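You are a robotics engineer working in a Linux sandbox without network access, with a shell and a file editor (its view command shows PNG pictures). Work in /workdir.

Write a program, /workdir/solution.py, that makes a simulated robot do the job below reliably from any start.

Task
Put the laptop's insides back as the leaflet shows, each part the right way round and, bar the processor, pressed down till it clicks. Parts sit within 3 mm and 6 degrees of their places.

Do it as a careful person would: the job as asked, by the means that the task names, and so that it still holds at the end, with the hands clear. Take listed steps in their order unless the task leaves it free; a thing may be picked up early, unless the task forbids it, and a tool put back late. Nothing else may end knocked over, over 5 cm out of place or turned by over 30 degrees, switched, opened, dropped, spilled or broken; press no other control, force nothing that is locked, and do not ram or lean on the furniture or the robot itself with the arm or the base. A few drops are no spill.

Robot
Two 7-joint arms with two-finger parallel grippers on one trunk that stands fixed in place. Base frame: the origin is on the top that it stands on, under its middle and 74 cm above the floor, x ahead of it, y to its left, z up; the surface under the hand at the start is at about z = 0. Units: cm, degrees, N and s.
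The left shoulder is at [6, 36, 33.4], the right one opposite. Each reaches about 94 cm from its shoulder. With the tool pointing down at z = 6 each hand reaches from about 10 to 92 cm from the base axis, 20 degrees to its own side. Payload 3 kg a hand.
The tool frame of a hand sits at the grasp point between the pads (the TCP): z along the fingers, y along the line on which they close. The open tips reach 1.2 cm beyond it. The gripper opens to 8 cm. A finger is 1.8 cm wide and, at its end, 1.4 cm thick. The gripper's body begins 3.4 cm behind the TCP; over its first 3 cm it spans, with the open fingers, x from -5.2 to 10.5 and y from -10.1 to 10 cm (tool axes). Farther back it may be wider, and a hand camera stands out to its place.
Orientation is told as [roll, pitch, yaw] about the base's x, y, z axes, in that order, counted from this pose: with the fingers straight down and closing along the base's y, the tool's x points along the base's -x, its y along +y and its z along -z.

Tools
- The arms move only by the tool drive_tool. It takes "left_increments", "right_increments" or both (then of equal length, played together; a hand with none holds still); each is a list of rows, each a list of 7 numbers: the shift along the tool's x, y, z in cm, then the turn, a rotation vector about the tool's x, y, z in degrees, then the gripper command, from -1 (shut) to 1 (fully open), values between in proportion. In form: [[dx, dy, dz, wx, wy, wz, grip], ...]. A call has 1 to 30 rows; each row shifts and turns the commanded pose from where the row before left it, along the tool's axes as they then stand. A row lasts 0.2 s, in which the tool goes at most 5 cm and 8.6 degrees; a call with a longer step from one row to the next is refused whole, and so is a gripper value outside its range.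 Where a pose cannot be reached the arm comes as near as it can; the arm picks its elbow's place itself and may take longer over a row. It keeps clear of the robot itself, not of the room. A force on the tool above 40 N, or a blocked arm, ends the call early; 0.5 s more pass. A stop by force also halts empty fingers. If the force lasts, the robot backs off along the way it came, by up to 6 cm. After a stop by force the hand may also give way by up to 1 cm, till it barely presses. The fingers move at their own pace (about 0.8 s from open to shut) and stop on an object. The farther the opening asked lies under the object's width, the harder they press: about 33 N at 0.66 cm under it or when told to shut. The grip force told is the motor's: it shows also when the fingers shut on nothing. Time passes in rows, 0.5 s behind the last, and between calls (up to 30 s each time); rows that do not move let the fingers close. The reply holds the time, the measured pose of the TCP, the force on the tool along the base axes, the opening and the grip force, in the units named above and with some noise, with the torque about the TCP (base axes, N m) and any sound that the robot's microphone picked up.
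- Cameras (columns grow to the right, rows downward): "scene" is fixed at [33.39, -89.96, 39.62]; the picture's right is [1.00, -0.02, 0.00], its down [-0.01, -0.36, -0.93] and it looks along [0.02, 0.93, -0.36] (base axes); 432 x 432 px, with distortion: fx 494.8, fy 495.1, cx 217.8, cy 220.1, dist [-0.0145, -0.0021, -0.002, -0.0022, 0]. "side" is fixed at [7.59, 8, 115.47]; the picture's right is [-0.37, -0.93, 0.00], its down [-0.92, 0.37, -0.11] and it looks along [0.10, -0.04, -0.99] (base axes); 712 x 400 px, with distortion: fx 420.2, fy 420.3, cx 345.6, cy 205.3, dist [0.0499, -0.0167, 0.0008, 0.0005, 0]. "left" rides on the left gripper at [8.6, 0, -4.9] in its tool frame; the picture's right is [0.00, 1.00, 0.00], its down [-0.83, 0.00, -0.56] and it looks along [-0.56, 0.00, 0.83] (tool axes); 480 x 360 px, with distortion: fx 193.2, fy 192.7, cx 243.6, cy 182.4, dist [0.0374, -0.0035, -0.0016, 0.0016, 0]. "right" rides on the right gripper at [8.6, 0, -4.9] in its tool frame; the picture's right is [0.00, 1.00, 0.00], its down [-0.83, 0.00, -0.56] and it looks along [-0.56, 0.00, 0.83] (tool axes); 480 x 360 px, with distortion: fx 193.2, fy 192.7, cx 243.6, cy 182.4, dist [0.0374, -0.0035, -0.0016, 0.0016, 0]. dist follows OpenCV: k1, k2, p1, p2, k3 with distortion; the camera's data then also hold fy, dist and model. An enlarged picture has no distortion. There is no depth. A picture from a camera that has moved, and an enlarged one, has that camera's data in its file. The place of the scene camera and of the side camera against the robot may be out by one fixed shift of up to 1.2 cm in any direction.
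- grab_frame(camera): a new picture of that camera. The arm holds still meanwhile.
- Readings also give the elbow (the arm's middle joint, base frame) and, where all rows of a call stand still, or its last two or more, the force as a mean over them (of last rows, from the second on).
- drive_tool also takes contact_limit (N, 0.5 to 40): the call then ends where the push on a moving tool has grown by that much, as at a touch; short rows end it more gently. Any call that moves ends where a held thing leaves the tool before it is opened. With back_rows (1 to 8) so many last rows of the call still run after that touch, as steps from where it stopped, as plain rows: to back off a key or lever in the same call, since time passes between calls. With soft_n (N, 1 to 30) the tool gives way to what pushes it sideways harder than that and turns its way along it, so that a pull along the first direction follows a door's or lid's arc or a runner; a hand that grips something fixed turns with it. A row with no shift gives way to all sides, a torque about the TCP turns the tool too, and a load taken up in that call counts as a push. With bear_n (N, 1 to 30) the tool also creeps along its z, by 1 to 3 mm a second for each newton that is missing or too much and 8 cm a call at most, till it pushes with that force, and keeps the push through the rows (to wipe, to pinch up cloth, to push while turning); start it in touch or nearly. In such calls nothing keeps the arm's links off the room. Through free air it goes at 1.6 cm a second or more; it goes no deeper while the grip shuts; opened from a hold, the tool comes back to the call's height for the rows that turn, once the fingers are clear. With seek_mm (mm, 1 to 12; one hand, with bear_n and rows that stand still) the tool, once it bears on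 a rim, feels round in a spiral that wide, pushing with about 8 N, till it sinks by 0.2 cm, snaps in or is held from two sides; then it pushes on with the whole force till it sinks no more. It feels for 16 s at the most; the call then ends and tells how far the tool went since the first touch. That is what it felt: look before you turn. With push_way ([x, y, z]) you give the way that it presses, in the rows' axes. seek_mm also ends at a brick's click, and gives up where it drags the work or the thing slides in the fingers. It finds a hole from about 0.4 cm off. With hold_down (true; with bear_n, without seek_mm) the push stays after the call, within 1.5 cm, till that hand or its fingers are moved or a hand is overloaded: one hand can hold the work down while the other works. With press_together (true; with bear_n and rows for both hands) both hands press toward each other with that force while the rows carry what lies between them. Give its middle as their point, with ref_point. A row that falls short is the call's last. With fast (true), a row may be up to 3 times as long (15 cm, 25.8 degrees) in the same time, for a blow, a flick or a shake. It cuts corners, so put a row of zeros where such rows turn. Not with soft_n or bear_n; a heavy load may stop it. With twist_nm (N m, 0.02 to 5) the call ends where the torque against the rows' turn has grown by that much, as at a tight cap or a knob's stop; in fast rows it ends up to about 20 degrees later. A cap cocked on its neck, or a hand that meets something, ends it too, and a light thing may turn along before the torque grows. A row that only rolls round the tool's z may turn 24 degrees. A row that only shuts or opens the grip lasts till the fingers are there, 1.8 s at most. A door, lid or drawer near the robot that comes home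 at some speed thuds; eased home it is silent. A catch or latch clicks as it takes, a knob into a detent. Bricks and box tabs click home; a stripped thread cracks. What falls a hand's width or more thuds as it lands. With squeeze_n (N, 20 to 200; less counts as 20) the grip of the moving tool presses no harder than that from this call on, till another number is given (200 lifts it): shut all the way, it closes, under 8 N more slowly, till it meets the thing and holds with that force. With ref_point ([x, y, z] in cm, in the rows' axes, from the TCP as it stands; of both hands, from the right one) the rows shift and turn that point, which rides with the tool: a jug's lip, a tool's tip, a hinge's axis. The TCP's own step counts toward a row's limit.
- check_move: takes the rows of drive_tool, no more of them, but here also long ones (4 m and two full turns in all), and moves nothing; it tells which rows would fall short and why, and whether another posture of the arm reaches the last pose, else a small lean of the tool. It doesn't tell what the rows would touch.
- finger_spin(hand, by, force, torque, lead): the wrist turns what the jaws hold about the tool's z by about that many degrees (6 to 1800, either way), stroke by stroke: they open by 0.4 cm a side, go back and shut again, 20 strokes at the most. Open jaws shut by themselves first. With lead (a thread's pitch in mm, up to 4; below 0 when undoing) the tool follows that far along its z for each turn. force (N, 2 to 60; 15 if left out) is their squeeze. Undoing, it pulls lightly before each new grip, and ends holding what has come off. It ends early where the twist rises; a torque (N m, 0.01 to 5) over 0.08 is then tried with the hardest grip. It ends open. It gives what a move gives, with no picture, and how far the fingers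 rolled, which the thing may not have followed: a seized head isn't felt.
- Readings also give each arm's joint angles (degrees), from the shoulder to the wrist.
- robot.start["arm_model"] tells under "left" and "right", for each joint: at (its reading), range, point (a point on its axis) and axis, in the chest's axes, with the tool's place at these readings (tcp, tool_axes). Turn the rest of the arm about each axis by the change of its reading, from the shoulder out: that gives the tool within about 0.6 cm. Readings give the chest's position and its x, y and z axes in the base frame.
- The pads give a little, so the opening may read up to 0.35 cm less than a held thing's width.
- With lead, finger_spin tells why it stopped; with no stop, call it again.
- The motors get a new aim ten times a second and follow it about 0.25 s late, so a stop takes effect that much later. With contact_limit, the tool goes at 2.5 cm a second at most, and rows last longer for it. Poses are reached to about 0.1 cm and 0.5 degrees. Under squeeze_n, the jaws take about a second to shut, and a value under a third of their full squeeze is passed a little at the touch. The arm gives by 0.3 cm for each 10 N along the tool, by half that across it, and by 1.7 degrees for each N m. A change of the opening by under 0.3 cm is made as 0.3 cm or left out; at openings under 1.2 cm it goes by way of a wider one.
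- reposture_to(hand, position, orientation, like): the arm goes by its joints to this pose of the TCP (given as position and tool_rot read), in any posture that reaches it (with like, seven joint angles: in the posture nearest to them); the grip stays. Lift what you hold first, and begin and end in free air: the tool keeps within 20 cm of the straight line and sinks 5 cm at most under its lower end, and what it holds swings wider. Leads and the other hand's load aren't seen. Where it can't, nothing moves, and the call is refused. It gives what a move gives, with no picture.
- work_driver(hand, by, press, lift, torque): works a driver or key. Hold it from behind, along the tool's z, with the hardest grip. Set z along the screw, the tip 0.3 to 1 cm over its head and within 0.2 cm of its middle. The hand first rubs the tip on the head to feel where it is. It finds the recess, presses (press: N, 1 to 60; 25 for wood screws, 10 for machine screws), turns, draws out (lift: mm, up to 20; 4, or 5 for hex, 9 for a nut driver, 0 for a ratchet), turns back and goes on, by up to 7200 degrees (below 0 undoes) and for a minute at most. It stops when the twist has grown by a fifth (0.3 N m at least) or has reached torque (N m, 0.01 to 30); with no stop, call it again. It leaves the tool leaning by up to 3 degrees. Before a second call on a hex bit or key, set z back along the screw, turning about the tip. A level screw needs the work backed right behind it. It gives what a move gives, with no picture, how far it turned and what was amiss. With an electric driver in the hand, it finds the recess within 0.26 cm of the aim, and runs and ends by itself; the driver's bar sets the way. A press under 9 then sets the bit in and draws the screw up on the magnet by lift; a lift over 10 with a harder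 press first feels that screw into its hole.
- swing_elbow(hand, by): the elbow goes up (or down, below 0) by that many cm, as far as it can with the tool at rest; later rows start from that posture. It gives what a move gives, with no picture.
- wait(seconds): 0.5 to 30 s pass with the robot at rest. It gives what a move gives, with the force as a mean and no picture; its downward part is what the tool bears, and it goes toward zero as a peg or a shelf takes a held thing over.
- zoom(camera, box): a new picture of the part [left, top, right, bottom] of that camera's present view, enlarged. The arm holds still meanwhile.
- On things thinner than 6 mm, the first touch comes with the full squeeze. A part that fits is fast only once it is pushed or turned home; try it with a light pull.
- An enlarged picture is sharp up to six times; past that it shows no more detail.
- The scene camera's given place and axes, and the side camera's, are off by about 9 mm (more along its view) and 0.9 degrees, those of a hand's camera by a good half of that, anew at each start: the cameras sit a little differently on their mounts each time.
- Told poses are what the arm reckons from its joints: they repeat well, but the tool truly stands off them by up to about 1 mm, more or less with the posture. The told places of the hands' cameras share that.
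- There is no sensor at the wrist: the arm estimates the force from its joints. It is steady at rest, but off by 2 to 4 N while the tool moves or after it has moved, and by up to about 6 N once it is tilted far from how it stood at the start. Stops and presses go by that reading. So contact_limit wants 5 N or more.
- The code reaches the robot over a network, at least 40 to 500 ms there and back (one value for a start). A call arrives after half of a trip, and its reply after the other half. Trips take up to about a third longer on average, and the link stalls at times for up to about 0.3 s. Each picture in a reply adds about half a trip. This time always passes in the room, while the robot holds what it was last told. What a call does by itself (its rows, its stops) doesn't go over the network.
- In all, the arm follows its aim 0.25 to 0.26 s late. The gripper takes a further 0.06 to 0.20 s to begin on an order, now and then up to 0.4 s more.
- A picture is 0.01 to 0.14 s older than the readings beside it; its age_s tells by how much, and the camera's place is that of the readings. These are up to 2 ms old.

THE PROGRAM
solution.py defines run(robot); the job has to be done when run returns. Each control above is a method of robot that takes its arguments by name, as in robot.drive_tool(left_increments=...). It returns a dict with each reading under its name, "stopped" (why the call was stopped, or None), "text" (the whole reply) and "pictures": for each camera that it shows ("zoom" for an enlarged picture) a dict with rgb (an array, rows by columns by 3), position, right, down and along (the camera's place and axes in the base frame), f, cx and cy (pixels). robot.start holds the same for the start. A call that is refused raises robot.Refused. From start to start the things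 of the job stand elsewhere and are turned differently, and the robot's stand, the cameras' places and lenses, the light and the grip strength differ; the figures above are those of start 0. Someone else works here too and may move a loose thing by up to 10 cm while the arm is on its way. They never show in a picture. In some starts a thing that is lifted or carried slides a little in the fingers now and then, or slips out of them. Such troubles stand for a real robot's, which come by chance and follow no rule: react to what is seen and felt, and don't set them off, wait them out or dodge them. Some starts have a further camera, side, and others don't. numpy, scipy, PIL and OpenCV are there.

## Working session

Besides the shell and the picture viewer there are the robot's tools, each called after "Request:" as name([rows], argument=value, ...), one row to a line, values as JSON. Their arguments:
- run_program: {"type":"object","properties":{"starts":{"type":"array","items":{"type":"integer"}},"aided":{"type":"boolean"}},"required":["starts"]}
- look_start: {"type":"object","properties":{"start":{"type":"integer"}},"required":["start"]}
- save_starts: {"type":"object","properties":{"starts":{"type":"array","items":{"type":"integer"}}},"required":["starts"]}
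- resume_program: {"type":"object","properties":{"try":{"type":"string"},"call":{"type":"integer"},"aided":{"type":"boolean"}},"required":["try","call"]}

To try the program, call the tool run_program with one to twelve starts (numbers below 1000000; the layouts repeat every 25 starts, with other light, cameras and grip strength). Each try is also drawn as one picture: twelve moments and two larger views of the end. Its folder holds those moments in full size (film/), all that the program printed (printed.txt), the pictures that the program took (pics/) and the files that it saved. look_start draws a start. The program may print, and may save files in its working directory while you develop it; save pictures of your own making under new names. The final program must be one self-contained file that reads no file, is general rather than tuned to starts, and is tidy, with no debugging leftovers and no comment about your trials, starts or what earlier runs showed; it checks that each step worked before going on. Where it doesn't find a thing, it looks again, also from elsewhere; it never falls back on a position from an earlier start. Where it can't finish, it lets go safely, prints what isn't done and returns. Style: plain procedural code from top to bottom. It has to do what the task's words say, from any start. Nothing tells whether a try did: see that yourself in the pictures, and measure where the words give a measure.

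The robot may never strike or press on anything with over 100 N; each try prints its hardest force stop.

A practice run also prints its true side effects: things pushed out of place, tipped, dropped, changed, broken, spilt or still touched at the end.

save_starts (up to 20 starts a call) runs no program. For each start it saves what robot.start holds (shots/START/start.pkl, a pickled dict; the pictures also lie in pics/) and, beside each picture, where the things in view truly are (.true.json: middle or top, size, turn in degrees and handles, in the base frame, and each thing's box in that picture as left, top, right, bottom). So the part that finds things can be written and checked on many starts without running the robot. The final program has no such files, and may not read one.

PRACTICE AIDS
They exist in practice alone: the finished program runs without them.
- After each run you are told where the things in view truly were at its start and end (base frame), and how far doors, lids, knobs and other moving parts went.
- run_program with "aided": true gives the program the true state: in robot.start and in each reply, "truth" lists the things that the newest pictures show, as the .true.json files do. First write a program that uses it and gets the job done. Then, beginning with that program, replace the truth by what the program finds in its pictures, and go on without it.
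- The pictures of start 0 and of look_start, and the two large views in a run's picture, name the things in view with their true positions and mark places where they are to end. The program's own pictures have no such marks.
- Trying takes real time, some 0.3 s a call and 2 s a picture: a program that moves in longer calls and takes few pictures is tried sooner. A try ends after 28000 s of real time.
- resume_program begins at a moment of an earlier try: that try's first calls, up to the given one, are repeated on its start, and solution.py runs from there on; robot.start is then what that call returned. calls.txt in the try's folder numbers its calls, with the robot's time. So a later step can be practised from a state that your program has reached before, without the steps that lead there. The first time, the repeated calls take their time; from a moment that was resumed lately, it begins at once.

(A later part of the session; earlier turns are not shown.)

```bash
cd /workdir && cat src/h_grasp.py src/i_handle.py
```

```text
# ---------------------------------------------------------------- choosing a grip

OFFSETS = (0, 0.5, -0.5, 1.2, -1.2, 2.4, -2.4, 4, -4)
PITCHES = (0, 12, -12, 24, -24, 35, 45)


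def both_fingers(*openings):
    return np.concatenate([finger_points(opening) for opening in openings])


def grips_on(part):
    """All ways to grip the part as it lies. A grip's frame stands on top of the handle, with y across it."""
    body = part.kind.body
    upright = np.abs(part.pose[2, :3]).argmax()
    up = np.eye(3)[upright] * np.sign(part.pose[2, upright])
    for rank, handle in enumerate(part.kind.handles):
        corners = body.solids[handle][0]
        middle, size = (corners.max(0) + corners.min(0)) / 2, np.ptp(corners, axis=0)
        for across in np.r_[np.eye(3), -np.eye(3)]:
            width, length = size @ np.abs(across), size @ np.abs(np.cross(across, up))
            if across @ up != 0 or width > 7.2:
                continue
            frame = shift(*(middle + up * size[upright] / 2))
            frame[:3, :3] = np.c_[np.cross(across, up), across, up]
            if part.name == "coin cell":
                frames, stiff = [(turn(z=yaw) @ frame, 0) for yaw in (0, 30, 60)], 4
            else:
                frames = [(frame @ shift(x=offset), abs(offset) / length ** 0.5) for offset in OFFSETS if abs(offset) < length / 2 - 0.15]
                stiff = 25 if size[upright] > 0.4 else 12
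            for frame, cost in frames:
                for pitch in PITCHES:
                    yield Record(frame=frame, width=width, height=size[upright], pitch=pitch, cost=0.5 * rank + cost + abs(pitch) / stiff)


def tool_on(grip, depth):
    """The tool's pose in the part's frame when the fingers reach that deep below the top of the handle."""
    tips = shift(-np.clip(grip.pitch / 50, -0.6, 0.6), 0, 0.75 * abs(np.sin(np.radians(grip.pitch))) - depth)
    return grip.frame @ tips @ turn(y=grip.pitch) @ DOWN @ shift(z=-TIP)


def depth_on_part(part, grip):
    """How deep the fingers can go before they meet the rest of the part."""
    points = apply(tool_on(grip, -3), both_fingers(grip.width + 0.2, grip.width + 0.9))
    points = points[np.argsort(points @ grip.frame[:3, 2])[:len(points) // 3]]
    return min(cast(part.kind.body, points, -grip.frame[:3, 2])[0].min() - 3.17, grip.height + 0.15, 1.1)


def depth_in_room(grip, pose, depth, heights, maps, spread):
    """How deep, up to depth, the fingers can go when the part is at the pose and they open by the spread."""
    fingers = both_fingers(grip.width + 0.1, grip.width + spread)
    for _ in range(4):
        tool = pose @ tool_on(grip, depth)
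        room = min(room_below(heights, tool, fingers), room_below(maps.wide, tool, PALM_POINTS) - 0.3)
        if room > 0.02:
            return depth
        depth += room - 0.04
        if depth < -1:
            break
    return -1.0


def strain_at(hand, tool):
    stances = [posture(hand, pose) for pose in (tool, raised(tool, 5))]
    crossing = max(0, -SIDE[hand] * tool[1, 3] - 8) / 12
    return max(stance.strain for stance in stances) + crossing if all(stances) else np.inf


def ways_to_pick(part, maps):
    """The grips that have room for the fingers, with their depth and the fingers' spread."""
    found = []
    for grip in grips_on(part):
        limit = depth_on_part(part, grip)
        good = min(grip.height - 0.06, 0.5)
        choices = []
        for heights, spread, cost in ((maps.roomy, 0.9, 0.0), (maps.sharp, 0.7, 0.6), (maps.sharp, 0.4, 1.2)):
            depth = depth_in_room(grip, part.pose, limit, heights, maps, spread)
            way_in = [part.pose @ tool_on(grip, depth - lift) for lift in (0.5, 1, 2, 3)]
            if depth > 0.55 * good and all(room_below(heights, tool, both_fingers(grip.width + spread)) > 0 for tool in way_in):
                choices.append((cost + 5 * max(0, 1 - depth / good), depth, spread))
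                if depth >= good:
                    break
        if choices:
            cost, grip.depth, grip.spread = min(choices)
            grip.cost, grip.least = grip.cost + cost, min(good, 0.36)
            found.append(grip)
    return found


def worn(part, hand, tool):
    """What it costs that this hand has gone for the part in much the same pose before."""
    gaps = [np.array(gap(tool, pose)) for other, pose in part.tried if other == hand]
    return sum(np.all(found < (3, 15)) + 2.5 * np.all(found < (1.5, 7)) for found in gaps)


def handy_grips(hand, part, grips, count):
    """The grips that suit this hand best."""
    found = []
    for grip in grips:
        tool = part.pose @ tool_on(grip, grip.depth)
        cost = grip.cost + strain_at(hand, tool) + worn(part, hand, tool) + 0.5 * (hand != ROBOT.busy)
        found += [Record(**{**vars(grip), "hand": hand, "cost": cost})] if np.isfinite(cost) else []
    return sorted(found, key=lambda grip: grip.cost)[:count]


def way_to_put(grip, goal, maps, to_seat, highest=0.5):
    """The plan to bring a part to the goal by this grip, or None. Where the hand has no room, it is let down a little."""
    strain = strain_at(grip.hand, goal @ tool_on(grip, grip.depth))
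    if strain > 3.5:
        return None
    fingers = both_fingers(grip.width + 0.1, grip.width + 0.5)
    room = room_below(maps.sharp, goal @ tool_on(grip, grip.depth), fingers) - 0.04
    depth = min(grip.depth, max(grip.depth + room, grip.least))
    tool = goal @ tool_on(grip, depth)
    drop = max(0, 0.02 - room_below(maps.sharp, tool, fingers), 0.3 - room_below(maps.wide, tool, PALM_POINTS))
    cramped = room_below(maps.roomy, raised(tool, drop), fingers) < -0.05
    cost = grip.cost + strain + 4 * drop + 0.8 * (drop > 0) + 0.4 * cramped
    return Record(hand=grip.hand, grip=grip, depth=depth, drop=drop, goal=goal, to_seat=to_seat, cost=cost) if drop < highest else None


def cheapest(plans):
    return min(filter(None, plans), key=lambda plan: plan.cost, default=None)


def plan_to_seat(part, grips, maps):
    """The best plan that brings the part straight to its seat, or None."""
    if tilt_of(part.pose) > 45:
        return None
    return cheapest(way_to_put(grip, seat, maps, True) for hand in HANDS
                    for grip in handy_grips(hand, part, grips, 30) for seat in seat_poses(hand, part))


def open_ground(part, rest, hand, maps):
    """Poses on open ground that is well within this hand's reach, the best for each turn."""
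    x, y = np.mgrid[14:53:2.0, -40:41:2.0]
    spots = np.c_[x.ravel(), y.ravel() + ROOM.frame[1, 3], np.zeros(x.size)]
    remote = np.abs(np.linalg.norm((spots - shoulder(hand))[:, :2], axis=1) - 45) / 10
    remote += np.maximum(0, 22 - spots[:, 0]) / 5 + np.maximum(0, spots[:, 0] - 46) / 5 + np.maximum(0, -SIDE[hand] * spots[:, 1]) / 10
    poses = []
    for yaw in range(0, 360, 45):
        pose = turn(z=yaw) @ rest @ shift(*-part.kind.middle)
        points = apply(pose, part.kind.points)
        ground = height_at(maps.wide, spots[:, None] + points).max(1)
        around = np.max([height_at(maps.wide, spots[:, None] + points + (dx, dy, 0)).max(1)
                         for dx in (-1.5, 1.5) for dy in (-1.5, 1.5)], axis=0)
        cost = np.where(ground < 0.25, remote + 1.5 * np.minimum(around - ground, 2), np.inf)
        poses += [shift(*spots[index, :2], ground[index]) @ pose for index in np.argsort(cost)[:2] if np.isfinite(cost[index])]
    return poses


def lean_needed(grip, rest, steepest):
    """By how much the part has to lean, about the line of the grip, for the hand to set it down in the rest pose."""
    x, y, z = (rest @ tool_on(grip, grip.depth))[2, :3]
    pitch = (np.degrees(np.arctan2(x, -z)) + 120) % 360 - 120
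    return np.clip(pitch, -24, steepest) - pitch if abs(y) < 0.1 else np.inf


def plan_aside(part, grips, maps):
    """The best plan that sets the part down on open ground, or None. If it can be, it is tipped toward the right way up."""
    as_it_lies = max(UPRIGHT + ON_SIDE + UPSIDE_DOWN, key=lambda rest: rest[2, :3] @ part.pose[2, :3])
    tipped = (78, 80, 4.0) if tilt_of(part.pose) > 135 else (45, 43, 0.5)
    for rest, steepest, most, highest in ((np.eye(4), *tipped), (as_it_lies, 45, 43, 0.5)):
        plans = []
        for hand in HANDS:
            spots = open_ground(part, rest, hand, maps)
            for grip in handy_grips(hand, part, [grip for grip in grips if abs(lean_needed(grip, rest, steepest)) < most], 8):
                lean = lean_needed(grip, rest, steepest)
                grip.cost += abs(lean) / 15
                for spot in spots:
                    goal = spot @ shift(*part.kind.middle) @ turn(*lean * tool_on(grip, 0)[:3, 1]) @ shift(*-part.kind.middle)
                    goal = raised(goal, apply(spot, part.kind.middle)[2] - apply(goal, part.kind.body.corners)[:, 2].min())
                    plans.append(way_to_put(grip, goal, maps, False, highest))
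        if any(plans) or tilt_of(part.pose) < 45:
            break
    return cheapest(plans)


def on_tip_edge(pitch):
    """The tool's pose when the lowest edge of its fingertips is at the origin."""
    return turn(y=pitch) @ DOWN @ shift(0.75 * np.sign(pitch), 0, -TIP)


def room_for_tips(tool, maps):
    return min(room_below(maps.sharp, tool, finger_points(0)), room_below(maps.wide, tool, PALM_POINTS))


def ways_to_touch(part, maps):
    """Poses in which the shut fingertips rest on top of the part, the handiest first."""
    corners = apply(part.pose, part.kind.body.solids[part.kind.handles[0]][0])
    middle = np.r_[corners.mean(0)[:2], corners[:, 2].max()]
    spots = [middle] + [middle + 0.55 * (corner - middle) * [1, 1, 0] for corner in corners[::len(corners) // 4]]
    choices = []
    for spot in spots:
        for yaw in range(0, 360, 20):
            for pitch in (8, 20, -20, -27, 33, 46):
                tool = shift(*spot) @ turn(z=yaw) @ on_tip_edge(pitch)
                cost = abs(pitch) / 40 + np.linalg.norm(spot - middle) / 3
                if room_for_tips(tool, maps) > 0.1:
                    choices += [Record(hand=hand, tool=tool, cost=cost + strain_at(hand, tool) + worn(part, hand, tool))
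                                for hand in HANDS]
    return sorted((choice for choice in choices if choice.cost < 9), key=lambda choice: choice.cost)


def plan_to_slide(part, maps):
    """The best plan that slides the part under the fingertips to where it can be gripped, or None."""
    touches = ways_to_touch(part, maps)[:12]
    least = min(0, room_below(maps.plain, part.pose, part.kind.points)) - 0.08
    for distance in (5, 9, 3, 14, 22):
        plans = []
        for angle in range(0, 360, 30):
            path = [shift(*apply(turn(z=angle), [length, 0, 0])) for length in range(1, distance + 1)]
            if any(room_below(maps.plain, step @ part.pose, part.kind.points) < least for step in path):
                continue
            touch = next((touch for touch in touches if all(
                room_for_tips(step @ touch.tool, maps) > 0.1 and posture(touch.hand, step @ touch.tool) for step in path[::-2])), None)
            moved = Record(**{**vars(part), "pose": path[-2] @ part.pose})
            then = touch and plan_aside(moved, ways_to_pick(moved, maps), maps)
            if then:
                plans.append(Record(hand=touch.hand, tool=touch.tool, step=path[-1], cost=touch.cost + then.cost))
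        if plans:
            return cheapest(plans)
    return None
# ---------------------------------------------------------------- picking, placing and pressing

TRIALS = 0.12 * np.array([(0, 0), (1, 0), (-1, 0), (0, 1), (0, -1), (1, -1), (-1, -1), (-1, 1), (1, 1)])  # to find a pin's hole


def close_in(hand, goal, way, distances):
    """Nears the goal from that way in stages, each of which makes up for the lag of the last."""
    for distance in distances:
        stage = shift(*way * distance) @ goal
        stopped = drive(hand, stage, pace=0.6, contact_limit=9)
        if stopped or not arrived(hand, stage):
            raise Trouble(f"the {hand} hand did not get to {goal[:3, 3].round()}: {stopped or 'it fell short'}")


def lift(hand, height, **options):
    return drive(hand, raised(tool_pose(hand), 1), raised(tool_pose(hand), height), pace=1.2, **options)


def bear_down(hand, force):
    rows = [[0, 0, 0, 0, 0, 0, ROBOT.opening[hand] / 4 - 1]] * 6
    call("drive_tool", **{hand + "_increments": rows}, bear_n=force, push_way=(-tool_pose(hand)[2, :3]).tolist(), soft_n=3)


def press_with(hand, push, stiffness=35, pause=0):
    """Moves the aim of the tool, which is held fast, so that it pushes more nearly with that force. Then rests for some rows."""
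    step = (push + np.array(ROBOT.now[hand + "_force"])) / stiffness
    step *= min(1, 0.4 / (np.linalg.norm(step) + 1e-6))
    rows = [[*map(float, share * step @ tool_pose(hand)[:3, :3]), 0, 0, 0, ROBOT.opening[hand] / 4 - 1] for share in [0.5] * 2 + [0] * pause]
    return call("drive_tool", **{hand + "_increments": rows})["stopped"]


def holds(hand, width):
    opening = ROBOT.now[hand + "_grip_width"]
    return -0.4 < opening - width < 0.5 and opening > ROBOT.opening[hand] + 0.12


def check_hold(hand, part, grip):
    """Measures how the part sits between the fingers, in which it may have slid down or swung."""
    tool, body = tool_pose(hand), part.kind.body
    guess = tool @ part.in_hand
    view = picture_of(hand, apply(guess, part.kind.middle), 1.3 * part.kind.size + 2.5)
    still = doubt_about(guess, tool @ shift(z=1), np.array([0.06, 0.05, 0.06, 0.7, 2, 0.7]))
    slid = doubt_about(guess, tool @ shift(z=1), np.array([0.15, 0.05, 0.15, 0.7, 10, 0.7])) + np.diag([0, 0, 0.2, 0, 0, 0])
    fits = []
    for doubt, reaches, cost in ((still, (0.3, 0.2, 0.12, 0.08), 0), (slid, (1.0, 0.6, 0.4, 0.25, 0.12, 0.08), 0.1)):
        pose = fit(body, guess, [view], doubt, reaches)
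        fits.append(Record(pose=pose, cost=cost - edge_score(body, pose, [view])))
    best = cheapest(fits)
    if not holds(hand, grip.width) or best.cost > -0.18:
        raise Trouble(f"the {part.name} is not in the fingers as it should be")
    part.in_hand = inverse(tool) @ best.pose


def draw_out(hand, load):
    """Pulls a gripped part, one end of which is caught under the case, away from the case."""
    place = apply(inverse(ROOM.frame) @ load.origin, load.part.kind.middle)
    way = ROOM.frame[:3, :3] @ unit((place - np.clip(place, [*-CASE_EDGE, 0], [*CASE_EDGE, 0])) * [1, 1, 0])
    start = tool_pose(hand)[:3, 3]
    for _ in range(100 * bool(way.any())):
        if (tool_pose(hand)[:3, 3] - start) @ way > 2.5 or press_with(hand, 26 * way, 70, 8):
            break
    load.origin = shift(*(tool_pose(hand)[:3, 3] - start) * [1, 1, 0]) @ load.origin


def go_above(part, plan):
    use(plan.hand)
    ROBOT.opening[plan.hand] = plan.grip.width + plan.grip.spread
    travel(plan.hand, part.pose @ tool_on(plan.grip, plan.depth - 3.5), onward=[part.pose @ tool_on(plan.grip, plan.depth)])


def pick_up(part, plan):
    """Takes the part, starting from just above it."""
    hand, grip, body = plan.hand, plan.grip, part.kind.body
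    view = picture_of(hand, middle_of(part), 1.3 * part.kind.size + 3)
    pose = fit(body, part.pose, [view], [0.1, 0.1, 0.03, 0.3, 0.3, 1], (0.3, 0.15, 0.1))
    if edge_score(body, pose, [view]) < 0.3:
        part.kind.refuted.append(middle_of(part))
        raise Trouble(f"the {part.name} is no longer where it was")
    part.pose, way = pose, pose[:3, :3] @ grip.frame[:3, 2]
    goal = pose @ tool_on(grip, plan.depth)
    close_in(hand, goal, way, plan.depth + np.array([1.2, 0.4]))
    shallow = min(plan.depth, grip.height) < 0.4
    drive(hand, shift(*way * (-0.2 if shallow else 0)) @ goal, pace=0.12, contact_limit=5)
    if (tool_pose(hand) - goal)[:3, 3] @ way > max(0.15, plan.depth / 2):
        raise Trouble(f"the fingers met something on their way round the {part.name}")
    set_fingers(hand, grip.width - 0.38 if shallow else 0)
    if not holds(hand, grip.width):
        raise Trouble(f"the {part.name} was not gripped as planned")
    part.in_hand = inverse(tool_pose(hand)) @ pose
    part.in_hand[1, 3] = inverse(tool_on(grip, plan.depth))[1, 3]
    part.pose, part.clicked, ROBOT.held[hand] = None, False, Record(part=part, plan=plan, origin=pose)
    if lift(hand, 3.5, contact_limit=22):
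        drive(hand, pose @ inverse(part.in_hand), pace=0.4)
        draw_out(hand, ROBOT.held[hand])
        if lift(hand, 3.5, contact_limit=22):
            raise Trouble(f"the {part.name} did not come up")
    check_hold(hand, part, grip)


def seat_as_seen(hand, part, seat):
    """The seat's pose, measured afresh past the held part."""
    view = picture_of(hand, seat[:3, 3], part.kind.size + 9)
    view.hiding.append((part.kind.body, tool_pose(hand) @ part.in_hand))
    view.hiding += [(other.kind.body, other.pose) for other in ROOM.parts
                    if other.seated and other.kind.body is not BASES[part.kind.base]]
    base = base_pose(hand, part)
    doubt = doubt_about(base, seat, np.array([0.1, 0.1, 0.04, 0.1, 0.1, 0.3]))
    return fit(BASES[part.kind.base], base, [view], doubt, (0.3, 0.15, 0.1)) @ inverse(base) @ seat


def release(hand):
    """Opens the fingers a little and lifts them off."""
    part = ROBOT.held[hand].part
    part.pose, ROBOT.held[hand] = tool_pose(hand) @ part.in_hand, None
    part.doubt = doubt_about(part.pose, shift(*middle_of(part)), np.array([0.15, 0.15, 0.25, 5, 5, 3]))
    set_fingers(hand, ROBOT.now[hand + "_grip_width"] + 0.7)
    lift(hand, 4)


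def put_down(part, plan):
    hand, pose = plan.hand, plan.goal
    travel(hand, raised(pose @ inverse(part.in_hand), 3.2), onward=[pose @ inverse(part.in_hand)])
    check_hold(hand, part, plan.grip)
    if plan.to_seat:
        pose = seat_as_seen(hand, part, pose)
    goal = pose @ inverse(part.in_hand)
    entry = 0.25 - room_below(height_maps().roomy, pose, part.kind.points)
    clicks = ROBOT.clicks
    for dx, dy in TRIALS:
        close_in(hand, shift(dx, dy) @ goal, UP, max(entry, plan.drop + 0.25) + np.array([0.2, 0] if dx or dy else [1.0, 0.45, 0]))
        drive(hand, shift(dx, dy, plan.drop - 0.05) @ goal, pace=0.1, contact_limit=5)
        if not plan.to_seat or difference(tool_pose(hand), goal)[2] < plan.drop + 0.52:
            break
    release(hand)
    part.pose, part.clicked = raised(pose, 0.15 * plan.to_seat), ROBOT.clicks > clicks


def let_go(hand):
    """Puts what the hand still holds back where it came from, or else down where it is."""
    load = ROBOT.held[hand]
    if load and ROBOT.now[hand + "_grip_width"] > max(0.5, ROBOT.opening[hand] + 0.12):
        try:
            goal = load.origin @ inverse(load.part.in_hand)
            if gap(tool_pose(hand), goal)[0] > 2:
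                travel(hand, raised(goal, 3))
                drive(hand, raised(goal, 1), pace=0.6, contact_limit=7)
        except Trouble:
            pass
        drive(hand, raised(tool_pose(hand), 1 - tool_pose(hand)[2, 3]), pace=0.3, contact_limit=5)
    if load:
        release(hand)
        load.part.pose = raised(load.part.pose, min(0, LEVEL - middle_of(load.part)[2] + 0.5))
    elif tool_pose(hand)[2, 3] < 6:
        if ROBOT.now[hand + "_grip_width"] > ROBOT.opening[hand] + 0.5:
            set_fingers(hand, ROBOT.now[hand + "_grip_width"] + 0.5)
        lift(hand, 4)


def way_to_press(part):
    """The hand and the pose in which its shut fingertips rest on the middle of the part."""
    maps, body = height_maps(part), part.kind.body
    x, y = body.solids[1][0].mean(0)[:2] if part.name == "main board" else (0, 0)
    spots = [(x + dx, y + dy, 5) for dx in (-0.4, 0.4, 0) for dy in (-0.6, 0.6, 0)]
    top = part.pose @ shift(x, y, 5 - cast(body, np.array(spots), -UP)[0].min())
    choices = []
    for hand in HANDS:
        for yaw in range(0, 360, 90):
            for pitch in (0, 12, -12, 24):
                tool = top @ turn(z=yaw) @ on_tip_edge(pitch)
                cost = strain_at(hand, tool) + abs(pitch) / 20 + 12 * max(0, 0.2 - room_for_tips(tool, maps)) + 0.7 * (hand != ROBOT.busy)
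                choices.append(Record(hand=hand, tool=tool, cost=cost + gap(tool, tool_pose(hand))[1] / 300 + worn(part, hand, tool)))
    return cheapest(choices)


def touch(hand, tool, onward=()):
    """Sets the shut fingertips down at the tool pose."""
    use(hand)
    ROBOT.opening[hand] = 0
    travel(hand, raised(tool, 2.5), onward=[tool, *onward])
    close_in(hand, tool, UP, [0.8])
    drive(hand, raised(tool, -0.4), pace=0.15, contact_limit=5)


def press_home(part):
    """Presses the part down till it clicks."""
    plan, clicks = way_to_press(part), ROBOT.clicks
    part.tried.append((plan.hand, plan.tool))
    touch(plan.hand, plan.tool)
    for force in (12, 20, 30):
        if ROBOT.clicks == clicks:
            bear_down(plan.hand, force)
    lift(plan.hand, 4)
    part.clicked |= ROBOT.clicks > clicks


def slide(part):
    """Slides the part under the fingertips to where it can be gripped. Tells whether there was a way."""
    plan = plan_to_slide(part, height_maps(part))
    if plan:
        part.tried.append((plan.hand, plan.tool))
        touch(plan.hand, plan.tool, [plan.step @ plan.tool])
        tool = tool_pose(plan.hand)
        drive(plan.hand, plan.step @ tool, pace=0.4, bear_n=6, push_way=(-tool[2, :3]).tolist())
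        lift(plan.hand, 4)
        part.pose = plan.step @ part.pose
    return plan is not None
```

```bash
cd /workdir && cat src/j_survey.py src/x_log.py src/g_parts.py; cat v/build
```

```text
# ---------------------------------------------------------------- looking for the case and the parts

def furnish(case, leaflet=None):
    """Enters the case, and the things that stand round it, into the map. Till it is found, the leaflet gets ample room."""
    ROOM.frame = shift(*case[:2, 3]) @ turn(z=heading_of(case @ DOWN)[0])
    stands = [ROOM.frame @ shift(x, 16.5) for x in (-4.5, 4.5)] if leaflet is None else [leaflet]
    ROOM.tall = [(shape(ROBOT_BODY), np.eye(4)), (shape(SURROUNDINGS), ROOM.frame), *[(shape([joined(*LEAFLET)]), pose) for pose in stands]]
    ROOM.fixed[:] = 0
    for body, pose in [*ROOM.tall, (shape(CASE + MATS), ROOM.frame)]:
        stamp(ROOM.fixed, body, pose)


def find_leaflet():
    """The pose of the leaflet's stand, from pictures of its lower corners, or None."""
    body = shape(LEAFLET)
    views = [view for x in (-23, 23) for view in views_of(apply(ROOM.frame, [x, 15, LEVEL]), 32, 36)]
    for view in views:
        view.hiding = view.hiding[:1]
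    poses = [fit(body, ROOM.frame @ shift(x, 18.3) @ turn(z=yaw), views, [1, 1, 0.01, 0.01, 0.01, 2], (1.5, 0.8, 0.4))
             for x in (-4, -2, 0, 2, 4) for yaw in (-3, 0, 3)]
    best = max(poses, key=lambda pose: edge_score(body, pose, views, 0.15))
    return best if edge_score(body, best, views, 0.15) > 0.3 else None


def find_case():
    case = BASES["case"]
    stamp(ROOM.fixed, shape(ROBOT_BODY), np.eye(4))
    use("right")
    for y in (-8, 8, -26):
        target = np.array([36, y, LEVEL])
        if not gets_to("right", aimed_at(target, 42, 0, 24)):
            continue
        view = picture_of("right", target, 80)
        poses = [fit(case, pose, [view], [0.5, 0.5, 0.5, 1, 1, 1], (1.5, 1.0, 0.5))
                 for _, pose in likely_poses(view, pattern_of(case, np.eye(4), 0.4), 360, 3)]
        poses = [pose @ turn(z=yaw) for pose in poses for yaw in (0, 180)]
        best = max(poses, key=lambda pose: evidence(case, pose, [view]))
        if evidence(case, best, [view]) > 0.25:
            return best
    raise Trouble("the case was not found")


def calibrate(hand, rough):
    """Looks at the case from several sides, to learn where it is and how this hand's camera sits and sees."""
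    case, maps, middle, pairs = BASES["case"], height_maps(), apply(rough, [0, 0, 1.2]), []
    for distance in (22, 26, 30):
        use(hand)
        for yaw, pitch in ((-80, 30), (-80, 0), (0, 4), (0, 30), (80, 30), (80, 4)):
            pose = aimed_at(middle, distance, bearing(hand, middle) - SIDE[hand] * yaw, pitch)
            if within_reach(hand, pose, maps) and gets_to(hand, pose, maps):
                pairs.append([picture_of(hand, apply(rough, [x, 0, 1.2]), 26) for x in (-8, 8)])
        if len(pairs) > 3:
            ROOM.case[hand], views = calibrate_mount(hand, case, rough, pairs), sum(pairs, [])
            own, seen = face_colours(case, ROOM.case[hand], views)
            WHITE_BALANCE[hand] *= 0.92 * np.array(GREY) / np.median(seen[np.all(own == GREY, axis=1)], axis=0)
            if edge_score(case, ROOM.case[hand], views) > 0.42:
                return views
    raise Trouble(f"the {hand} camera does not see the case clearly")


def known_things(kind):
    """Maps their heights and, from 0 to 1, how far they could pass for a part of this kind."""
    taken = np.zeros(MAP_SIZE, np.float32)
    stamp(taken, shape([solid for solid in CASE if solid[1] == STEEL] + [box(-100, -51, -40, 40, 0, 1, None)]), ROOM.frame)
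    for part in ROOM.parts:
        if part.pose is not None:
            stamp(taken, shape(BOARD[1:2]) if part.name == "main board" else part.kind.body, raised(part.pose, 1))
    taken = np.maximum(0.5 * (taken > 0), 0.25 * kind.plain * (ROOM.fixed > 0.9))
    return Record(heights=height_maps().plain, taken=cv2.dilate(np.float32(taken), np.ones((5, 5))))


def recognise(parts, views, together=False):
    """Searches the views for these parts, the large ones first. Those that are not seen are left without a pose."""
    for part in parts:
        part.pose = None
    for kind in sorted(KINDS, key=lambda kind: (kind.plain, -kind.size)):
        wanted = [part for part in parts if part.kind is kind]
        if not wanted or not views:
            continue
        known, found = known_things(kind), []
        for rests, enough in ((UPRIGHT, 0.5 + 0.1 * kind.plain), (kind.rests, 0.35), (UPSIDE_DOWN, 0)):
            found = distinct(kind, found + sightings(kind, views, rests, known, together))
            if sum(sighting.score > enough for sighting in found) >= len(wanted):
                break
        found = [sighting for sighting in found if sighting.score > 0.16]
        for part, sighting in zip(wanted, found):
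            part.pose, part.doubt = sighting.pose, sighting.doubt
        if len(views) > 2:
            kind.leads = found[len(wanted):len(wanted) + 4]


def survey(round_number):
    """Looks all over the table for the loose parts, in each round from other places."""
    views, sway = [], (0, 8, -8)[round_number % 3]
    for row, across in enumerate((-44, -27, -9, 9, 27, 44)[::SIDE[ROBOT.busy]]):
        for x in (12, 33, 55)[::1 if row % 2 else -1]:
            spots = np.array([(x + dx, ROOM.frame[1, 3] - across + sway + dy, LEVEL) for dx in range(-10, 11, 2) for dy in range(-10, 11, 2)])
            spots = spots[height_at(cv2.dilate(ROOM.fixed, np.ones((61, 61))), spots) < 2.5]
            if len(spots):
                target = min(spots, key=lambda spot: np.hypot(spot[0] - x, spot[1] - ROOM.frame[1, 3] + across - sway))
                views += views_of(target, 35, 45, turned=5 * sway)
    recognise([part for part in ROOM.parts if not part.seated], views)


def levelled(kind, pose, views):
    """The pose set level on the ground below it, if that suits the views as well."""
    axis = np.abs(pose[2, :3]).argmax()
    up = pose[:3, axis] * np.sign(pose[2, axis])
    level = about_middle(kind, pose, turn(*np.degrees(np.cross(up, UP))))
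    ground = np.percentile(height_at(ROOM.fixed, apply(level, kind.points)), 70)
    rise = ground - apply(level, kind.body.corners)[:, 2].min()
    if up[2] < 0.99 or ground > 1 or abs(rise) > 0.25:
        return pose
    level = fit(kind.body, raised(level, rise), views, [0.2, 0.2, 0.005, 0.02, 0.02, 3], (0.15, 0.1))
    return level if evidence(kind.body, level, views) > 0.87 * evidence(kind.body, pose, views) else pose


def ranked_fits(kind, starts, views):
    """The poses that suit the views near each of these rough ones, the best first."""
    doubts = [doubt_about(start, shift(*apply(start, kind.middle)), np.array([0.25, 0.25, 0.25, 8, 8, 5])) for start in starts]
    poses = [fit(kind.body, start, views, doubt, (0.6, 0.4, 0.25, 0.15, 0.1)) for start, doubt in zip(starts, doubts)]
    return sorted(poses, key=lambda pose: -credit(kind, pose, views))


def examine(part):
    """Measures the part's pose from two close pictures, or from four if it lies oddly. Tells whether it is there."""
    kind, place, turned = part.kind, middle_of(part), 60 * (len(part.kind.refuted) % 3)
    views = views_of(place, 13 + kind.size / 2, 1.3 * kind.size + 5, (-0.3, 0.3), turned=turned)
    if not views:
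        part.pose = None
        return False
    best = fit(kind.body, part.pose, views, part.doubt, (0.6, 0.4, 0.25, 0.15, 0.1))
    if credit(kind, best, views) < 0.5:
        recognise([part], views, together=True)
        if part.pose is not None:
            best = max(best, fit(kind.body, part.pose, views, part.doubt, (0.15, 0.1)), key=lambda pose: credit(kind, pose, views))
    if credit(kind, best, views) > 0.22 and (credit(kind, best, views) < 0.45 or tilt_of(best) > 45):
        views += views_of(apply(best, kind.middle), 13 + kind.size / 2, 1.3 * kind.size + 5, (-0.4, 0.4), turned=turned - 90)
        twins = ranked_fits(kind, [best @ twin for twin in kind.twins], views)[:4]
        leans = [about_middle(kind, twin, turn(x, y)) for twin in twins for x, y in ((12, 0), (-12, 0), (0, 12), (0, -12))]
        best = max(best, twins[0], ranked_fits(kind, leans, views)[0], key=lambda pose: credit(kind, pose, views))
    part.pose = levelled(kind, best, views)
    part.doubt = doubt_about(part.pose, shift(*middle_of(part)), np.array([0.15, 0.15, 0.15, 3, 3, 3]))
    if credit(kind, part.pose, views) > (0.41 if kind.plain else 0.3):
        return True
    kind.refuted.append(place)
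    part.pose = None
    return False


def is_found(part):
    """Examines the part's supposed place, and then other places where one of its kind may have shown."""
    while part.pose is None or not examine(part):
        if not part.kind.leads:
            return False
        lead = part.kind.leads.pop(0)
        part.pose, part.doubt = lead.pose, lead.doubt
    return True


def locate(part):
    """Finds the part: where it was last seen, else near there, else anywhere on the table."""
    if part.pose is not None:
        place = middle_of(part)
        if examine(part):
            return
        recognise([part], views_of(place, 30, 38))
    for round_number in range(1, 6):
        if is_found(part):
            return
        if round_number < 5:
            survey(round_number)
    raise Trouble(f"the {part.name} was not found")
import pickle, time as _time, traceback, builtins
_log=open('log.txt','w')
def log(*a): _log.write(' '.join(map(str,a))+'\n'); _log.flush()
def print(*a): log(*a); builtins.print(*a)
np.set_printoptions(precision=2,suppress=True,linewidth=170)
def pack(v): return dict(rgb=np.uint8(v.rgb),told=v.told,hand=v.hand,f=v.f,centre=v.centre,tool=v.hiding[0][1],w=v.w,mount=MOUNT[v.hand].copy(),wb=WHITE_BALANCE[v.hand].copy())
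LIMIT=[2900]; NCALL=[0]; KEPT=[]; LAST=[]; TRUTH={}
def at(): return '[%d %.0fs]'%(NCALL[0],ROBOT.now['time_s'])
def pp(p): return None if p is None else '%s yaw %.0f tilt %.0f'%(p[:3,3],heading_of(p@DOWN)[0],tilt_of(p))
def wrap(name):
    def deco(g):
        f=globals()[name]
        globals()[name]=lambda *a,**k: g(f,*a,**k)
    return deco
@wrap('call')
def _(f,control,**a):
    if ROBOT.now['time_s']>LIMIT[0]: raise RuntimeError('dev time limit')
    r=f(control,**a); NCALL[0]+=1
    for l in r['text'].splitlines():
        if l.startswith('heard'): log('     HEARD',at(),control,l)
    if control=='check_move' and 'every row is in reach' not in r['text']: log('     check',r['text'].split('(')[-1][:110])
    if r.get('stopped') and 'force on the tool changed' not in r['stopped']: log('     STOPPED',at(),control,r['stopped'][:150])
    return r
@wrap('picture_of')
def _(f,h,*a):
    v=f(h,*a); v.w=ROBOT.now[h+'_grip_width']; LAST.append(v); del LAST[:-30]; return v
def keep(tag,name,pose,views):
    KEPT.append((tag,name,NCALL[0],pose,[pack(v) for v in views]))
    with open('kept.pkl','ab') as fh: pickle.dump(KEPT.pop(),fh)
_init=Trouble.__init__
def _ti(self,*a): _init(self,*a); log('   TROUBLE',at(),str(a[0])[:200])
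Trouble.__init__=_ti
@wrap('stretch')
def _(f,h,m): log('     stretch',at(),h,ROBOT.now[h+'_joint angles']); f(h,m)
@wrap('calibrate')
def _(f,h,r): v=f(h,r); log('calib',at(),h,pp(ROOM.case[h]),WHITE_BALANCE[h]); keep('case',h,ROOM.case[h],v); return v
@wrap('recognise')
def _(f,parts,views,together=False):
    t=_time.process_time(); f(parts,views,together)
    if not together: keep('survey','',None,views)
    log('   recognise',at(),len(views),'views cpu %.0f'%(_time.process_time()-t),*['\n      %s %s'%(p.name,pp(None if p.pose is None else p.pose@shift(*p.kind.middle))) for p in parts] if not together else [pp(parts[0].pose)])
@wrap('examine')
def _(f,p):
    q=p.pose; r=f(p); keep('examine',p.name,p.pose if r else q,LAST[-2:])
    log('  examine',at(),p.name,ROBOT.busy,r,r and pp(p.pose@shift(*p.kind.middle)),r and 'ev %.2f'%credit(p.kind,p.pose,LAST[-2:]), difference(p.pose,nearest_seat(ROBOT.busy,p)) if r and gap(p.pose,nearest_seat(ROBOT.busy,p))[0]<2 else ''); return r
@wrap('install')
def _(f,p): log(p.name.upper(),at()); LIMIT[0]=min(3700,ROBOT.now['time_s']+600); f(p)
@wrap('go_above')
def _(f,p,pl):
    g=pl.grip; log('  plan',at(),p.name,pl.hand,'SEAT' if pl.to_seat else 'ASIDE '+pp(pl.goal),'w %.2f'%g.width,g.frame[:3,3],'pitch',g.pitch,'depth %.2f drop %.2f spread %.1f cost %.1f'%(pl.depth,pl.drop,g.spread,pl.cost)); f(p,pl)
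@wrap('check_hold')
def _(f,h,p,g):
    a=p.in_hand
    try: f(h,p,g)
    finally:
        keep('hold',p.name,tool_pose(h)@p.in_hand,LAST[-1:])
        log('   hold',at(),'w %.2f'%ROBOT.now[h+'_grip_width'],p.in_hand[:3,3]-a[:3,3],rotation_of(p.in_hand@inverse(a)),'%.2f'%edge_score(p.kind.body,tool_pose(h)@p.in_hand,LAST[-1:]))
SEAT=[None]
@wrap('seat_as_seen')
def _(f,h,p,s): r=f(h,p,s); SEAT[0]=r; keep('seat',p.name,r@inverse(s)@base_pose(h,p),LAST[-1:]); log('   seat',difference(r,s)); return r
@wrap('release')
def _(f,h):
    L=ROBOT.held[h]; g=SEAT[0] if L.plan.to_seat and SEAT[0] is not None else L.plan.goal
    log('   release',at(),difference(tool_pose(h)@L.part.in_hand,g),ROBOT.now[h+'_force']); f(h)
@wrap('bear_down')
def _(f,h,n): a=tool_pose(h); f(h,n); log('   bear',at(),n,difference(tool_pose(h),a)[:3],ROBOT.now[h+'_force'])
@wrap('inspect')
def _(f):
    f(); keep('inspect','',None,LAST[-4:])
    for p in ROOM.parts: log('inspect',p.name,p.seated,difference(p.pose,nearest_seat(ROBOT.busy,p)))
@wrap('run')
def _(f,robot):
    try: f(robot)
    except Exception: log(traceback.format_exc()); builtins.print('CRASH')
    log('end',at(),'cpu %.0f'%_time.process_time())
@wrap('touch')
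def _(f,h,t,*a): log('   touch',at(),h,pp(t@DOWN)); f(h,t,*a); log('   touched',at(),difference(tool_pose(h),t)[:3],ROBOT.now[h+'_force'])
@wrap('plan_to_slide')
def _(f,p,m): r=f(p,m); log('  slideplan',at(),p.name,r and (r.hand,r.step[:3,3])); return r
def cc(p): return None if p is None else '%s yaw %.0f'%(apply(inverse(ROOM.frame),p[:3,3])[:2],heading_of(p@DOWN)[0]%180)
@wrap('sunken_pose')
def _(f,v,m,r,c):
    p=f(v,m,r,c); log('  sunken',at(),len(v),cc(p))
    if c<0.1: keep('sunken','processor',p,v)
    return p
@wrap('stroke')
def _(f,pl):
    y,l=heading_of(pl.tool); log('  stroke',at(),pl.hand,'step',(pl.step@ROOM.frame[:3,:3])[:2],'tip',apply(inverse(ROOM.frame),pl.tool[:3,3]+TIP*pl.tool[:3,2]),'yaw %.0f pitch %.0f cost %.1f'%(y,l[1],pl.cost))
    PUSH.clear(); r=f(pl); log('     '+' '.join(PUSH[::max(1,len(PUSH)//8)])); log('   stroked',at(),(r@ROOM.frame[:3,:3])[:2]); return r
PUSH=[]
@wrap('press_with')
def _(f,h,p,*a):
    r=f(h,p,*a); PUSH.append('%s%s'%(apply(inverse(ROOM.frame),tool_pose(h)[:3,3]),(ROBOT.now[h+'_force']@ROOM.frame[:3,:3]).round().astype(int))); return r
@wrap('find_leaflet')
def _(f):
    p=f(); keep('leaflet','',p,LAST[-2:]); log('leaflet',at(),cc(p),p is not None and edge_score(shape(LEAFLET),p,LAST[-2:],0.15)); return p
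@wrap('draw_out')
def _(f,h,l): a=tool_pose(h); f(h,l); log('   draw_out',at(),difference(tool_pose(h),a),ROBOT.now[h+'_force'])
@wrap('close_in')
def _(f,h,g,w,d):
    f(h,g,w,d)
    if len(d)==2 and abs(d[0]-d[1]-0.2)<1e-6: log('     hop',at(),difference(tool_pose(h),g)[:3])
TRACK=[]
@wrap('watch_sunken')
def _(f,p):
    r=f(p); TRACK.append(p.pose[:2,3].copy())
    if len(TRACK)>9 and np.linalg.norm(TRACK[-1]-TRACK[-9])<0.3: raise RuntimeError('dev: no progress')
    return r
# ---------------------------------------------------------------- the parts, in the order of the leaflet

UPRIGHT, UPSIDE_DOWN = [np.eye(4)], [turn(x=180)]
LEANING = [turn(x, y) for x, y in ((26, 0), (-26, 0), (0, 26), (0, -26))]
ON_SIDE = [turn(x, y) for x, y in ((90, 0), (-90, 0), (0, 90), (0, -90))]


def kind_of_part(name, solids, period, handles, rests, base, *seats):
    """Period is the turn after which it looks the same; handles are the solids to grip it by; rests are odd ways to lie."""
    body = shape(solids)
    extent, middle = body.high - body.low, (body.low + body.high) / 2
    turns = [turn(*vector) for vector in Rotation.create_group("O").as_rotvec(degrees=True)]
    twins = [shift(*middle) @ pose @ shift(*-middle) for pose in turns if np.all(np.abs(np.abs(apply(pose, extent)) - extent) < 0.45)]
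    return Record(name=name, body=body, period=period, handles=handles, rests=rests, base=base, twins=twins,
                  seats=[shift(*seat) for seat in seats], points=skin(solids, 1.0), size=float(extent.max()), middle=middle,
                  plain=solids[0][1] == CHROME, refuted=[], leads=[])


KINDS = [kind_of_part("main board", BOARD, 360, [1], [], "case", (1.47, 4.75, 1.5)),
         kind_of_part("processor", PROCESSOR, 360, [0], LEANING, "board", (-4.84, 1.63, 0.52)),
         kind_of_part("cooling fan", FAN, 360, [0], LEANING, "case", (-12.2, 2.0, 1.28)),
         kind_of_part("heat sink", SINK, 360, [1, 5], LEANING[:2] + ON_SIDE[:2], "board", (-4.84, 1.63, 0.91)),
         kind_of_part("coin cell", COIN, 30, [0], LEANING[:1], "board", (-1.26, -3.57, 0.52)),
         kind_of_part("radio card", RADIO, 360, [0], LEANING, "board", (-6.03, -3.48, 0.52)),
         kind_of_part("memory stick", MEMORY, 360, [0], LEANING[:2], "board", (4.57, 2.93, 0.52), (4.57, -2.67, 0.52)),
         kind_of_part("lid hinge", HINGE, 180, [1, 0], LEANING[::2] + [turn(x=105)], "case", (-12.6, 9.38, 1.28), (13.15, 9.38, 1.28)),
         kind_of_part("port board", PORTS, 360, [0, 1, 2], LEANING, "case", (13.95, 0.8, 1.28)),
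         kind_of_part("power jack", JACK, 360, [0], LEANING + ON_SIDE, "case", (14.55, 5.58, 1.28)),
         kind_of_part("speaker", SPEAKER, 180, [0], LEANING[::2] + ON_SIDE[2:3], "case", (-14.29, -6.78, 1.28), (14.26, -6.78, 1.28)),
         kind_of_part("flat battery", BATTERY, 360, [0], [], "case", (4.48, -6.29, 1.28)),
         kind_of_part("hard drive", DRIVE, 360, [0], LEANING[:2], "case", (-8.12, -6.29, 1.28))]
BASES = {"case": shape(CASE), "board": KINDS[0].body}


def new_part(kind, seat):
    return Record(kind=kind, name=kind.name, seat=seat, pose=None, doubt=None, in_hand=None, seated=False, clicked=False, presses=0, tried=[])


def middle_of(part):
    return apply(part.pose, part.kind.middle)


def about_middle(kind, pose, rotation):
    middle = shift(*apply(pose, kind.middle))
    return middle @ rotation @ inverse(middle) @ pose


def base_pose(hand, part):
    """The pose of the case or the board that takes the part, as this hand knows it."""
    return ROOM.case[hand] if part.kind.base == "case" else ROOM.case[hand] @ KINDS[0].seats[0]


def seat_poses(hand, part):
    return [base_pose(hand, part) @ part.seat @ turn(z=yaw) for yaw in range(0, 360, part.kind.period)]


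def nearest_seat(hand, part):
    return min(seat_poses(hand, part), key=lambda seat: gap(seat, part.pose)[1])


def doubt_about(pose, frame, sizes):
    """Covariance of a pose that may have shifted along and turned about the frame's axes by those sizes."""
    axes = frame[:3, :3]
    lever = np.radians(np.cross(axes.T, pose[:3, 3] - frame[:3, 3])).T
    slopes = np.block([[axes, lever], [np.zeros((3, 3)), axes]]) * sizes
    return slopes @ slopes.T


def lies_over(other, body, pose):
    """Whether some of the other part is right above the body."""
    points = apply(inverse(pose) @ raised(other.pose, -0.15), other.kind.points)
    return bool(np.isfinite(cast(body, points, -pose[2, :3])[0]).any())
#!/bin/bash
# v/build [experiment]  -> solution.py
cd /workdir
python3 - "$@" <<'P'
import sys,glob
fs=sorted(glob.glob('src/[a-w]_*.py'))+['src/x_%s.py'%a for a in sys.argv[1:]]
open('solution.py','w').write('\n\n'.join(open(f).read() for f in fs))
P
python3 -c "import ast;ast.parse(open('solution.py').read())"
```

```bash
cd /workdir && export OMP_NUM_THREADS=1 OPENBLAS_NUM_THREADS=1; grep -n "MAIN BOARD" -A60 runs/033_start219/log.txt | cut -c1-220 | head -100; for r in 203 212 216; do echo == $r; grep -E "TROUBLE|STOPPED|pop|thud" runs/033_start$r/log.txt | cut -c1-170 | awk '{print}' | tail -25; done
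```

```text
158:MAIN BOARD [860 2085s]
159-  examine [868 2099s] main board left True [21.94 22.68  1.92] yaw -107 tilt 2 ev 0.55 
160-  plan [868 2099s] main board right SEAT w 2.97 [-0.44  1.23  1.31] pitch 0 depth 1.01 drop 0.00 spread 0.9 cost 1.8
161-   draw_out [997 2480s] [-0.57  0.39  0.04 -0.4  -0.61  0.4 ] [17.1, -9.0, -3.4]
162-   TROUBLE [998 2482s] the main board did not come up
163-   release [999 2483s] [-19.89  20.62  -0.33  -0.11   1.5  -16.9 ] [0.9, -0.8, 0.2]
164-  examine [1009 2500s] main board left True [21.31 22.91  1.85] yaw -106 tilt 1 ev 0.54 
165-  plan [1009 2500s] main board right SEAT w 2.97 [-0.44  1.23  1.31] pitch 12 depth 1.01 drop 0.00 spread 0.9 cost 2.6
166-Traceback (most recent call last):
167-  File "solution.py", line 2143, in _
168-    try: f(robot)
169-         ~^^^^^^^
170-  File "solution.py", line 2055, in run
171-    install(part)
172-    ~~~~~~~^^^^^^
173-  File "solution.py", line 2083, in <lambda>
174-    globals()[name]=lambda *a,**k: g(f,*a,**k)
175-                                   ~^^^^^^^^^^
176-  File "solution.py", line 2117, in _
177-    def _(f,p): log(p.name.upper(),at()); LIMIT[0]=min(3700,ROBOT.now['time_s']+600); f(p)
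178-                                                                                      ~^^^
179-  File "solution.py", line 2019, in install
180-    if work_on(part):
181-       ~~~~~~~^^^^^^
182-  File "solution.py", line 1999, in work_on
183-    if not (set_aside(in_the_way(part)) or move(part, True) or set_aside(neighbours(part)) or slide(part)):
184-                                           ~~~~^^^^^^^^^^^^
185-  File "solution.py", line 1960, in move
186-    pick_up(part, plan)
187-    ~~~~~~~^^^^^^^^^^^^
188-  File "solution.py", line 1431, in pick_up
189-    draw_out(hand, ROBOT.held[hand])
190-    ~~~~~~~~^^^^^^^^^^^^^^^^^^^^^^^^
191-  File "solution.py", line 2083, in <lambda>
192-    globals()[name]=lambda *a,**k: g(f,*a,**k)
193-                                   ~^^^^^^^^^^
194-  File "solution.py", line 2168, in _
195-    def _(f,h,l): a=tool_pose(h); f(h,l); log('   draw_out',at(),difference(tool_pose(h),a),ROBOT.now[h+'_force'])
196-                                  ~^^^^^
197-  File "solution.py", line 1395, in draw_out
198-    if (tool_pose(hand)[:3, 3] - start) @ way > 2.5 or press_with(hand, 24 * way):
199-                                                       ~~~~~~~~~~^^^^^^^^^^^^^^^^
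200-  File "solution.py", line 2083, in <lambda>
201-    globals()[name]=lambda *a,**k: g(f,*a,**k)
202-                                   ~^^^^^^^^^^
203-  File "solution.py", line 2163, in _
204-    r=f(h,p); PUSH.append('%s%s'%(apply(inverse(ROOM.frame),tool_pose(h)[:3,3]),(ROBOT.now[h+'_force']@ROOM.frame[:3,:3]).round().astype(int))); return r
205-  File "solution.py", line 1364, in press_with
206-    return call("drive_tool", **{hand + "_increments": [row] * 3})["stopped"]
207-           ~~~~^^^^^^^^^^^^^^^^^^^^^^^^^^^^^^^^^^^^^^^^^^^^^^^^^^^
208-  File "solution.py", line 2083, in <lambda>
209-    globals()[name]=lambda *a,**k: g(f,*a,**k)
210-                                   ~^^^^^^^^^^
211-  File "solution.py", line 2087, in _
212-    if ROBOT.now['time_s']>LIMIT[0]: raise RuntimeError('dev time limit')
213-                                     ^^^^^^^^^^^^^^^^^^^^^^^^^^^^^^^^^^^^
214-RuntimeError: dev time limit
215-
216-end [1075 2687s] cpu 83
== 203
     STOPPED [137 200s] drive_tool stopped in row 3 (left hand): the force on the tool passed its limit at 40 N (the readings are from after the stop); the commanded pose
     STOPPED [170 290s] drive_tool stopped in row 3 (left hand): the force on the tool passed its limit at 41 N (the readings are from after the stop); the commanded pose
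     STOPPED [316 765s] drive_tool stopped in row 3 (left hand): the force on the tool passed its limit at 42 N (the readings are from after the stop); the commanded pose
     STOPPED [510 1407s] drive_tool stopped in row 3 (left hand): the force on the tool passed its limit at 40 N (the readings are from after the stop); the commanded pos
     STOPPED [843 2228s] wait stopped (left hand): the force on the tool passed its limit at 40 N (the readings are from after the stop); the commanded pose is now the me
     STOPPED [1044 2530s] drive_tool stopped in row 1 (right hand): the held thing left the tool; the commanded pose is now the measured one
   TROUBLE [1054 2543s] the coin cell is not in the fingers as it should be
     STOPPED [1108 2618s] drive_tool stopped in row 4 (right hand): the held thing left the tool; the commanded pose is now the measured one
   TROUBLE [1118 2632s] the radio card is not in the fingers as it should be
== 212
     STOPPED [171 251s] drive_tool stopped in row 3 (right hand): the force on the tool passed its limit at 40 N (the readings are from after the stop); the commanded pos
   TROUBLE [284 507s] the main board is not in the fingers as it should be
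   TROUBLE [408 687s] the heat sink is no longer where it was
     HEARD [878 1397s] drive_tool heard: thud
     STOPPED [878 1397s] drive_tool stopped in row 4 (right hand): the held thing left the tool; the commanded pose is now the measured one
   TROUBLE [878 1397s] the right hand did not get to [30. -0.  6.]: stopped in row 4 (right hand): the held thing left the tool; the commanded pose is now the measured on
== 216
     STOPPED [274 320s] wait stopped (right hand): the force on the tool passed its limit at 40 N (the readings are from after the stop); the commanded pose is now the me
     STOPPED [304 392s] drive_tool stopped in row 3 (right hand): the force on the tool passed its limit at 42 N (the readings are from after the stop); the commanded pos
     STOPPED [330 444s] drive_tool stopped in row 3 (right hand): the force on the tool passed its limit at 40 N (the readings are from after the stop); the commanded pos
     STOPPED [331 445s] drive_tool stopped in row 1 (right hand): the force on the tool passed its limit at 40 N (the readings are from after the stop); the commanded pos
     STOPPED [497 752s] drive_tool stopped in row 3 (right hand): the force on the tool passed its limit at 40 N (the readings are from after the stop); the commanded pos
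     STOPPED [517 776s] drive_tool stopped in row 3 (right hand): the force on the tool passed its limit at 40 N (the readings are from after the stop); the commanded pos
     STOPPED [612 967s] drive_tool stopped in row 3 (left hand): the force on the tool passed its limit at 40 N (the readings are from after the stop); the commanded pose
     STOPPED [740 1223s] wait stopped (left hand): the force on the tool passed its limit at 40 N (the readings are from after the stop); the commanded pose is now the me
     STOPPED [742 1233s] wait stopped (left hand): the force on the tool passed its limit at 40 N (the readings are from after the stop); the commanded pose is now the me
     STOPPED [1336 1935s] drive_tool stopped in row 2 (right hand): the force on the tool passed its limit at 40 N (the readings are from after the stop); the commanded p
     STOPPED [1362 1974s] drive_tool stopped in row 2 (right hand): the held thing left the tool; the commanded pose is now the measured one
   TROUBLE [1362 1974s] the right hand did not get to [30. -8.  3.]: stopped in row 2 (right hand): the held thing left the tool; the commanded pose is now the measured o
     STOPPED [1376 1989s] drive_tool stopped in row 3 (right hand): the force on the tool passed its limit at 40 N (the readings are from after the stop); the commanded p
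```

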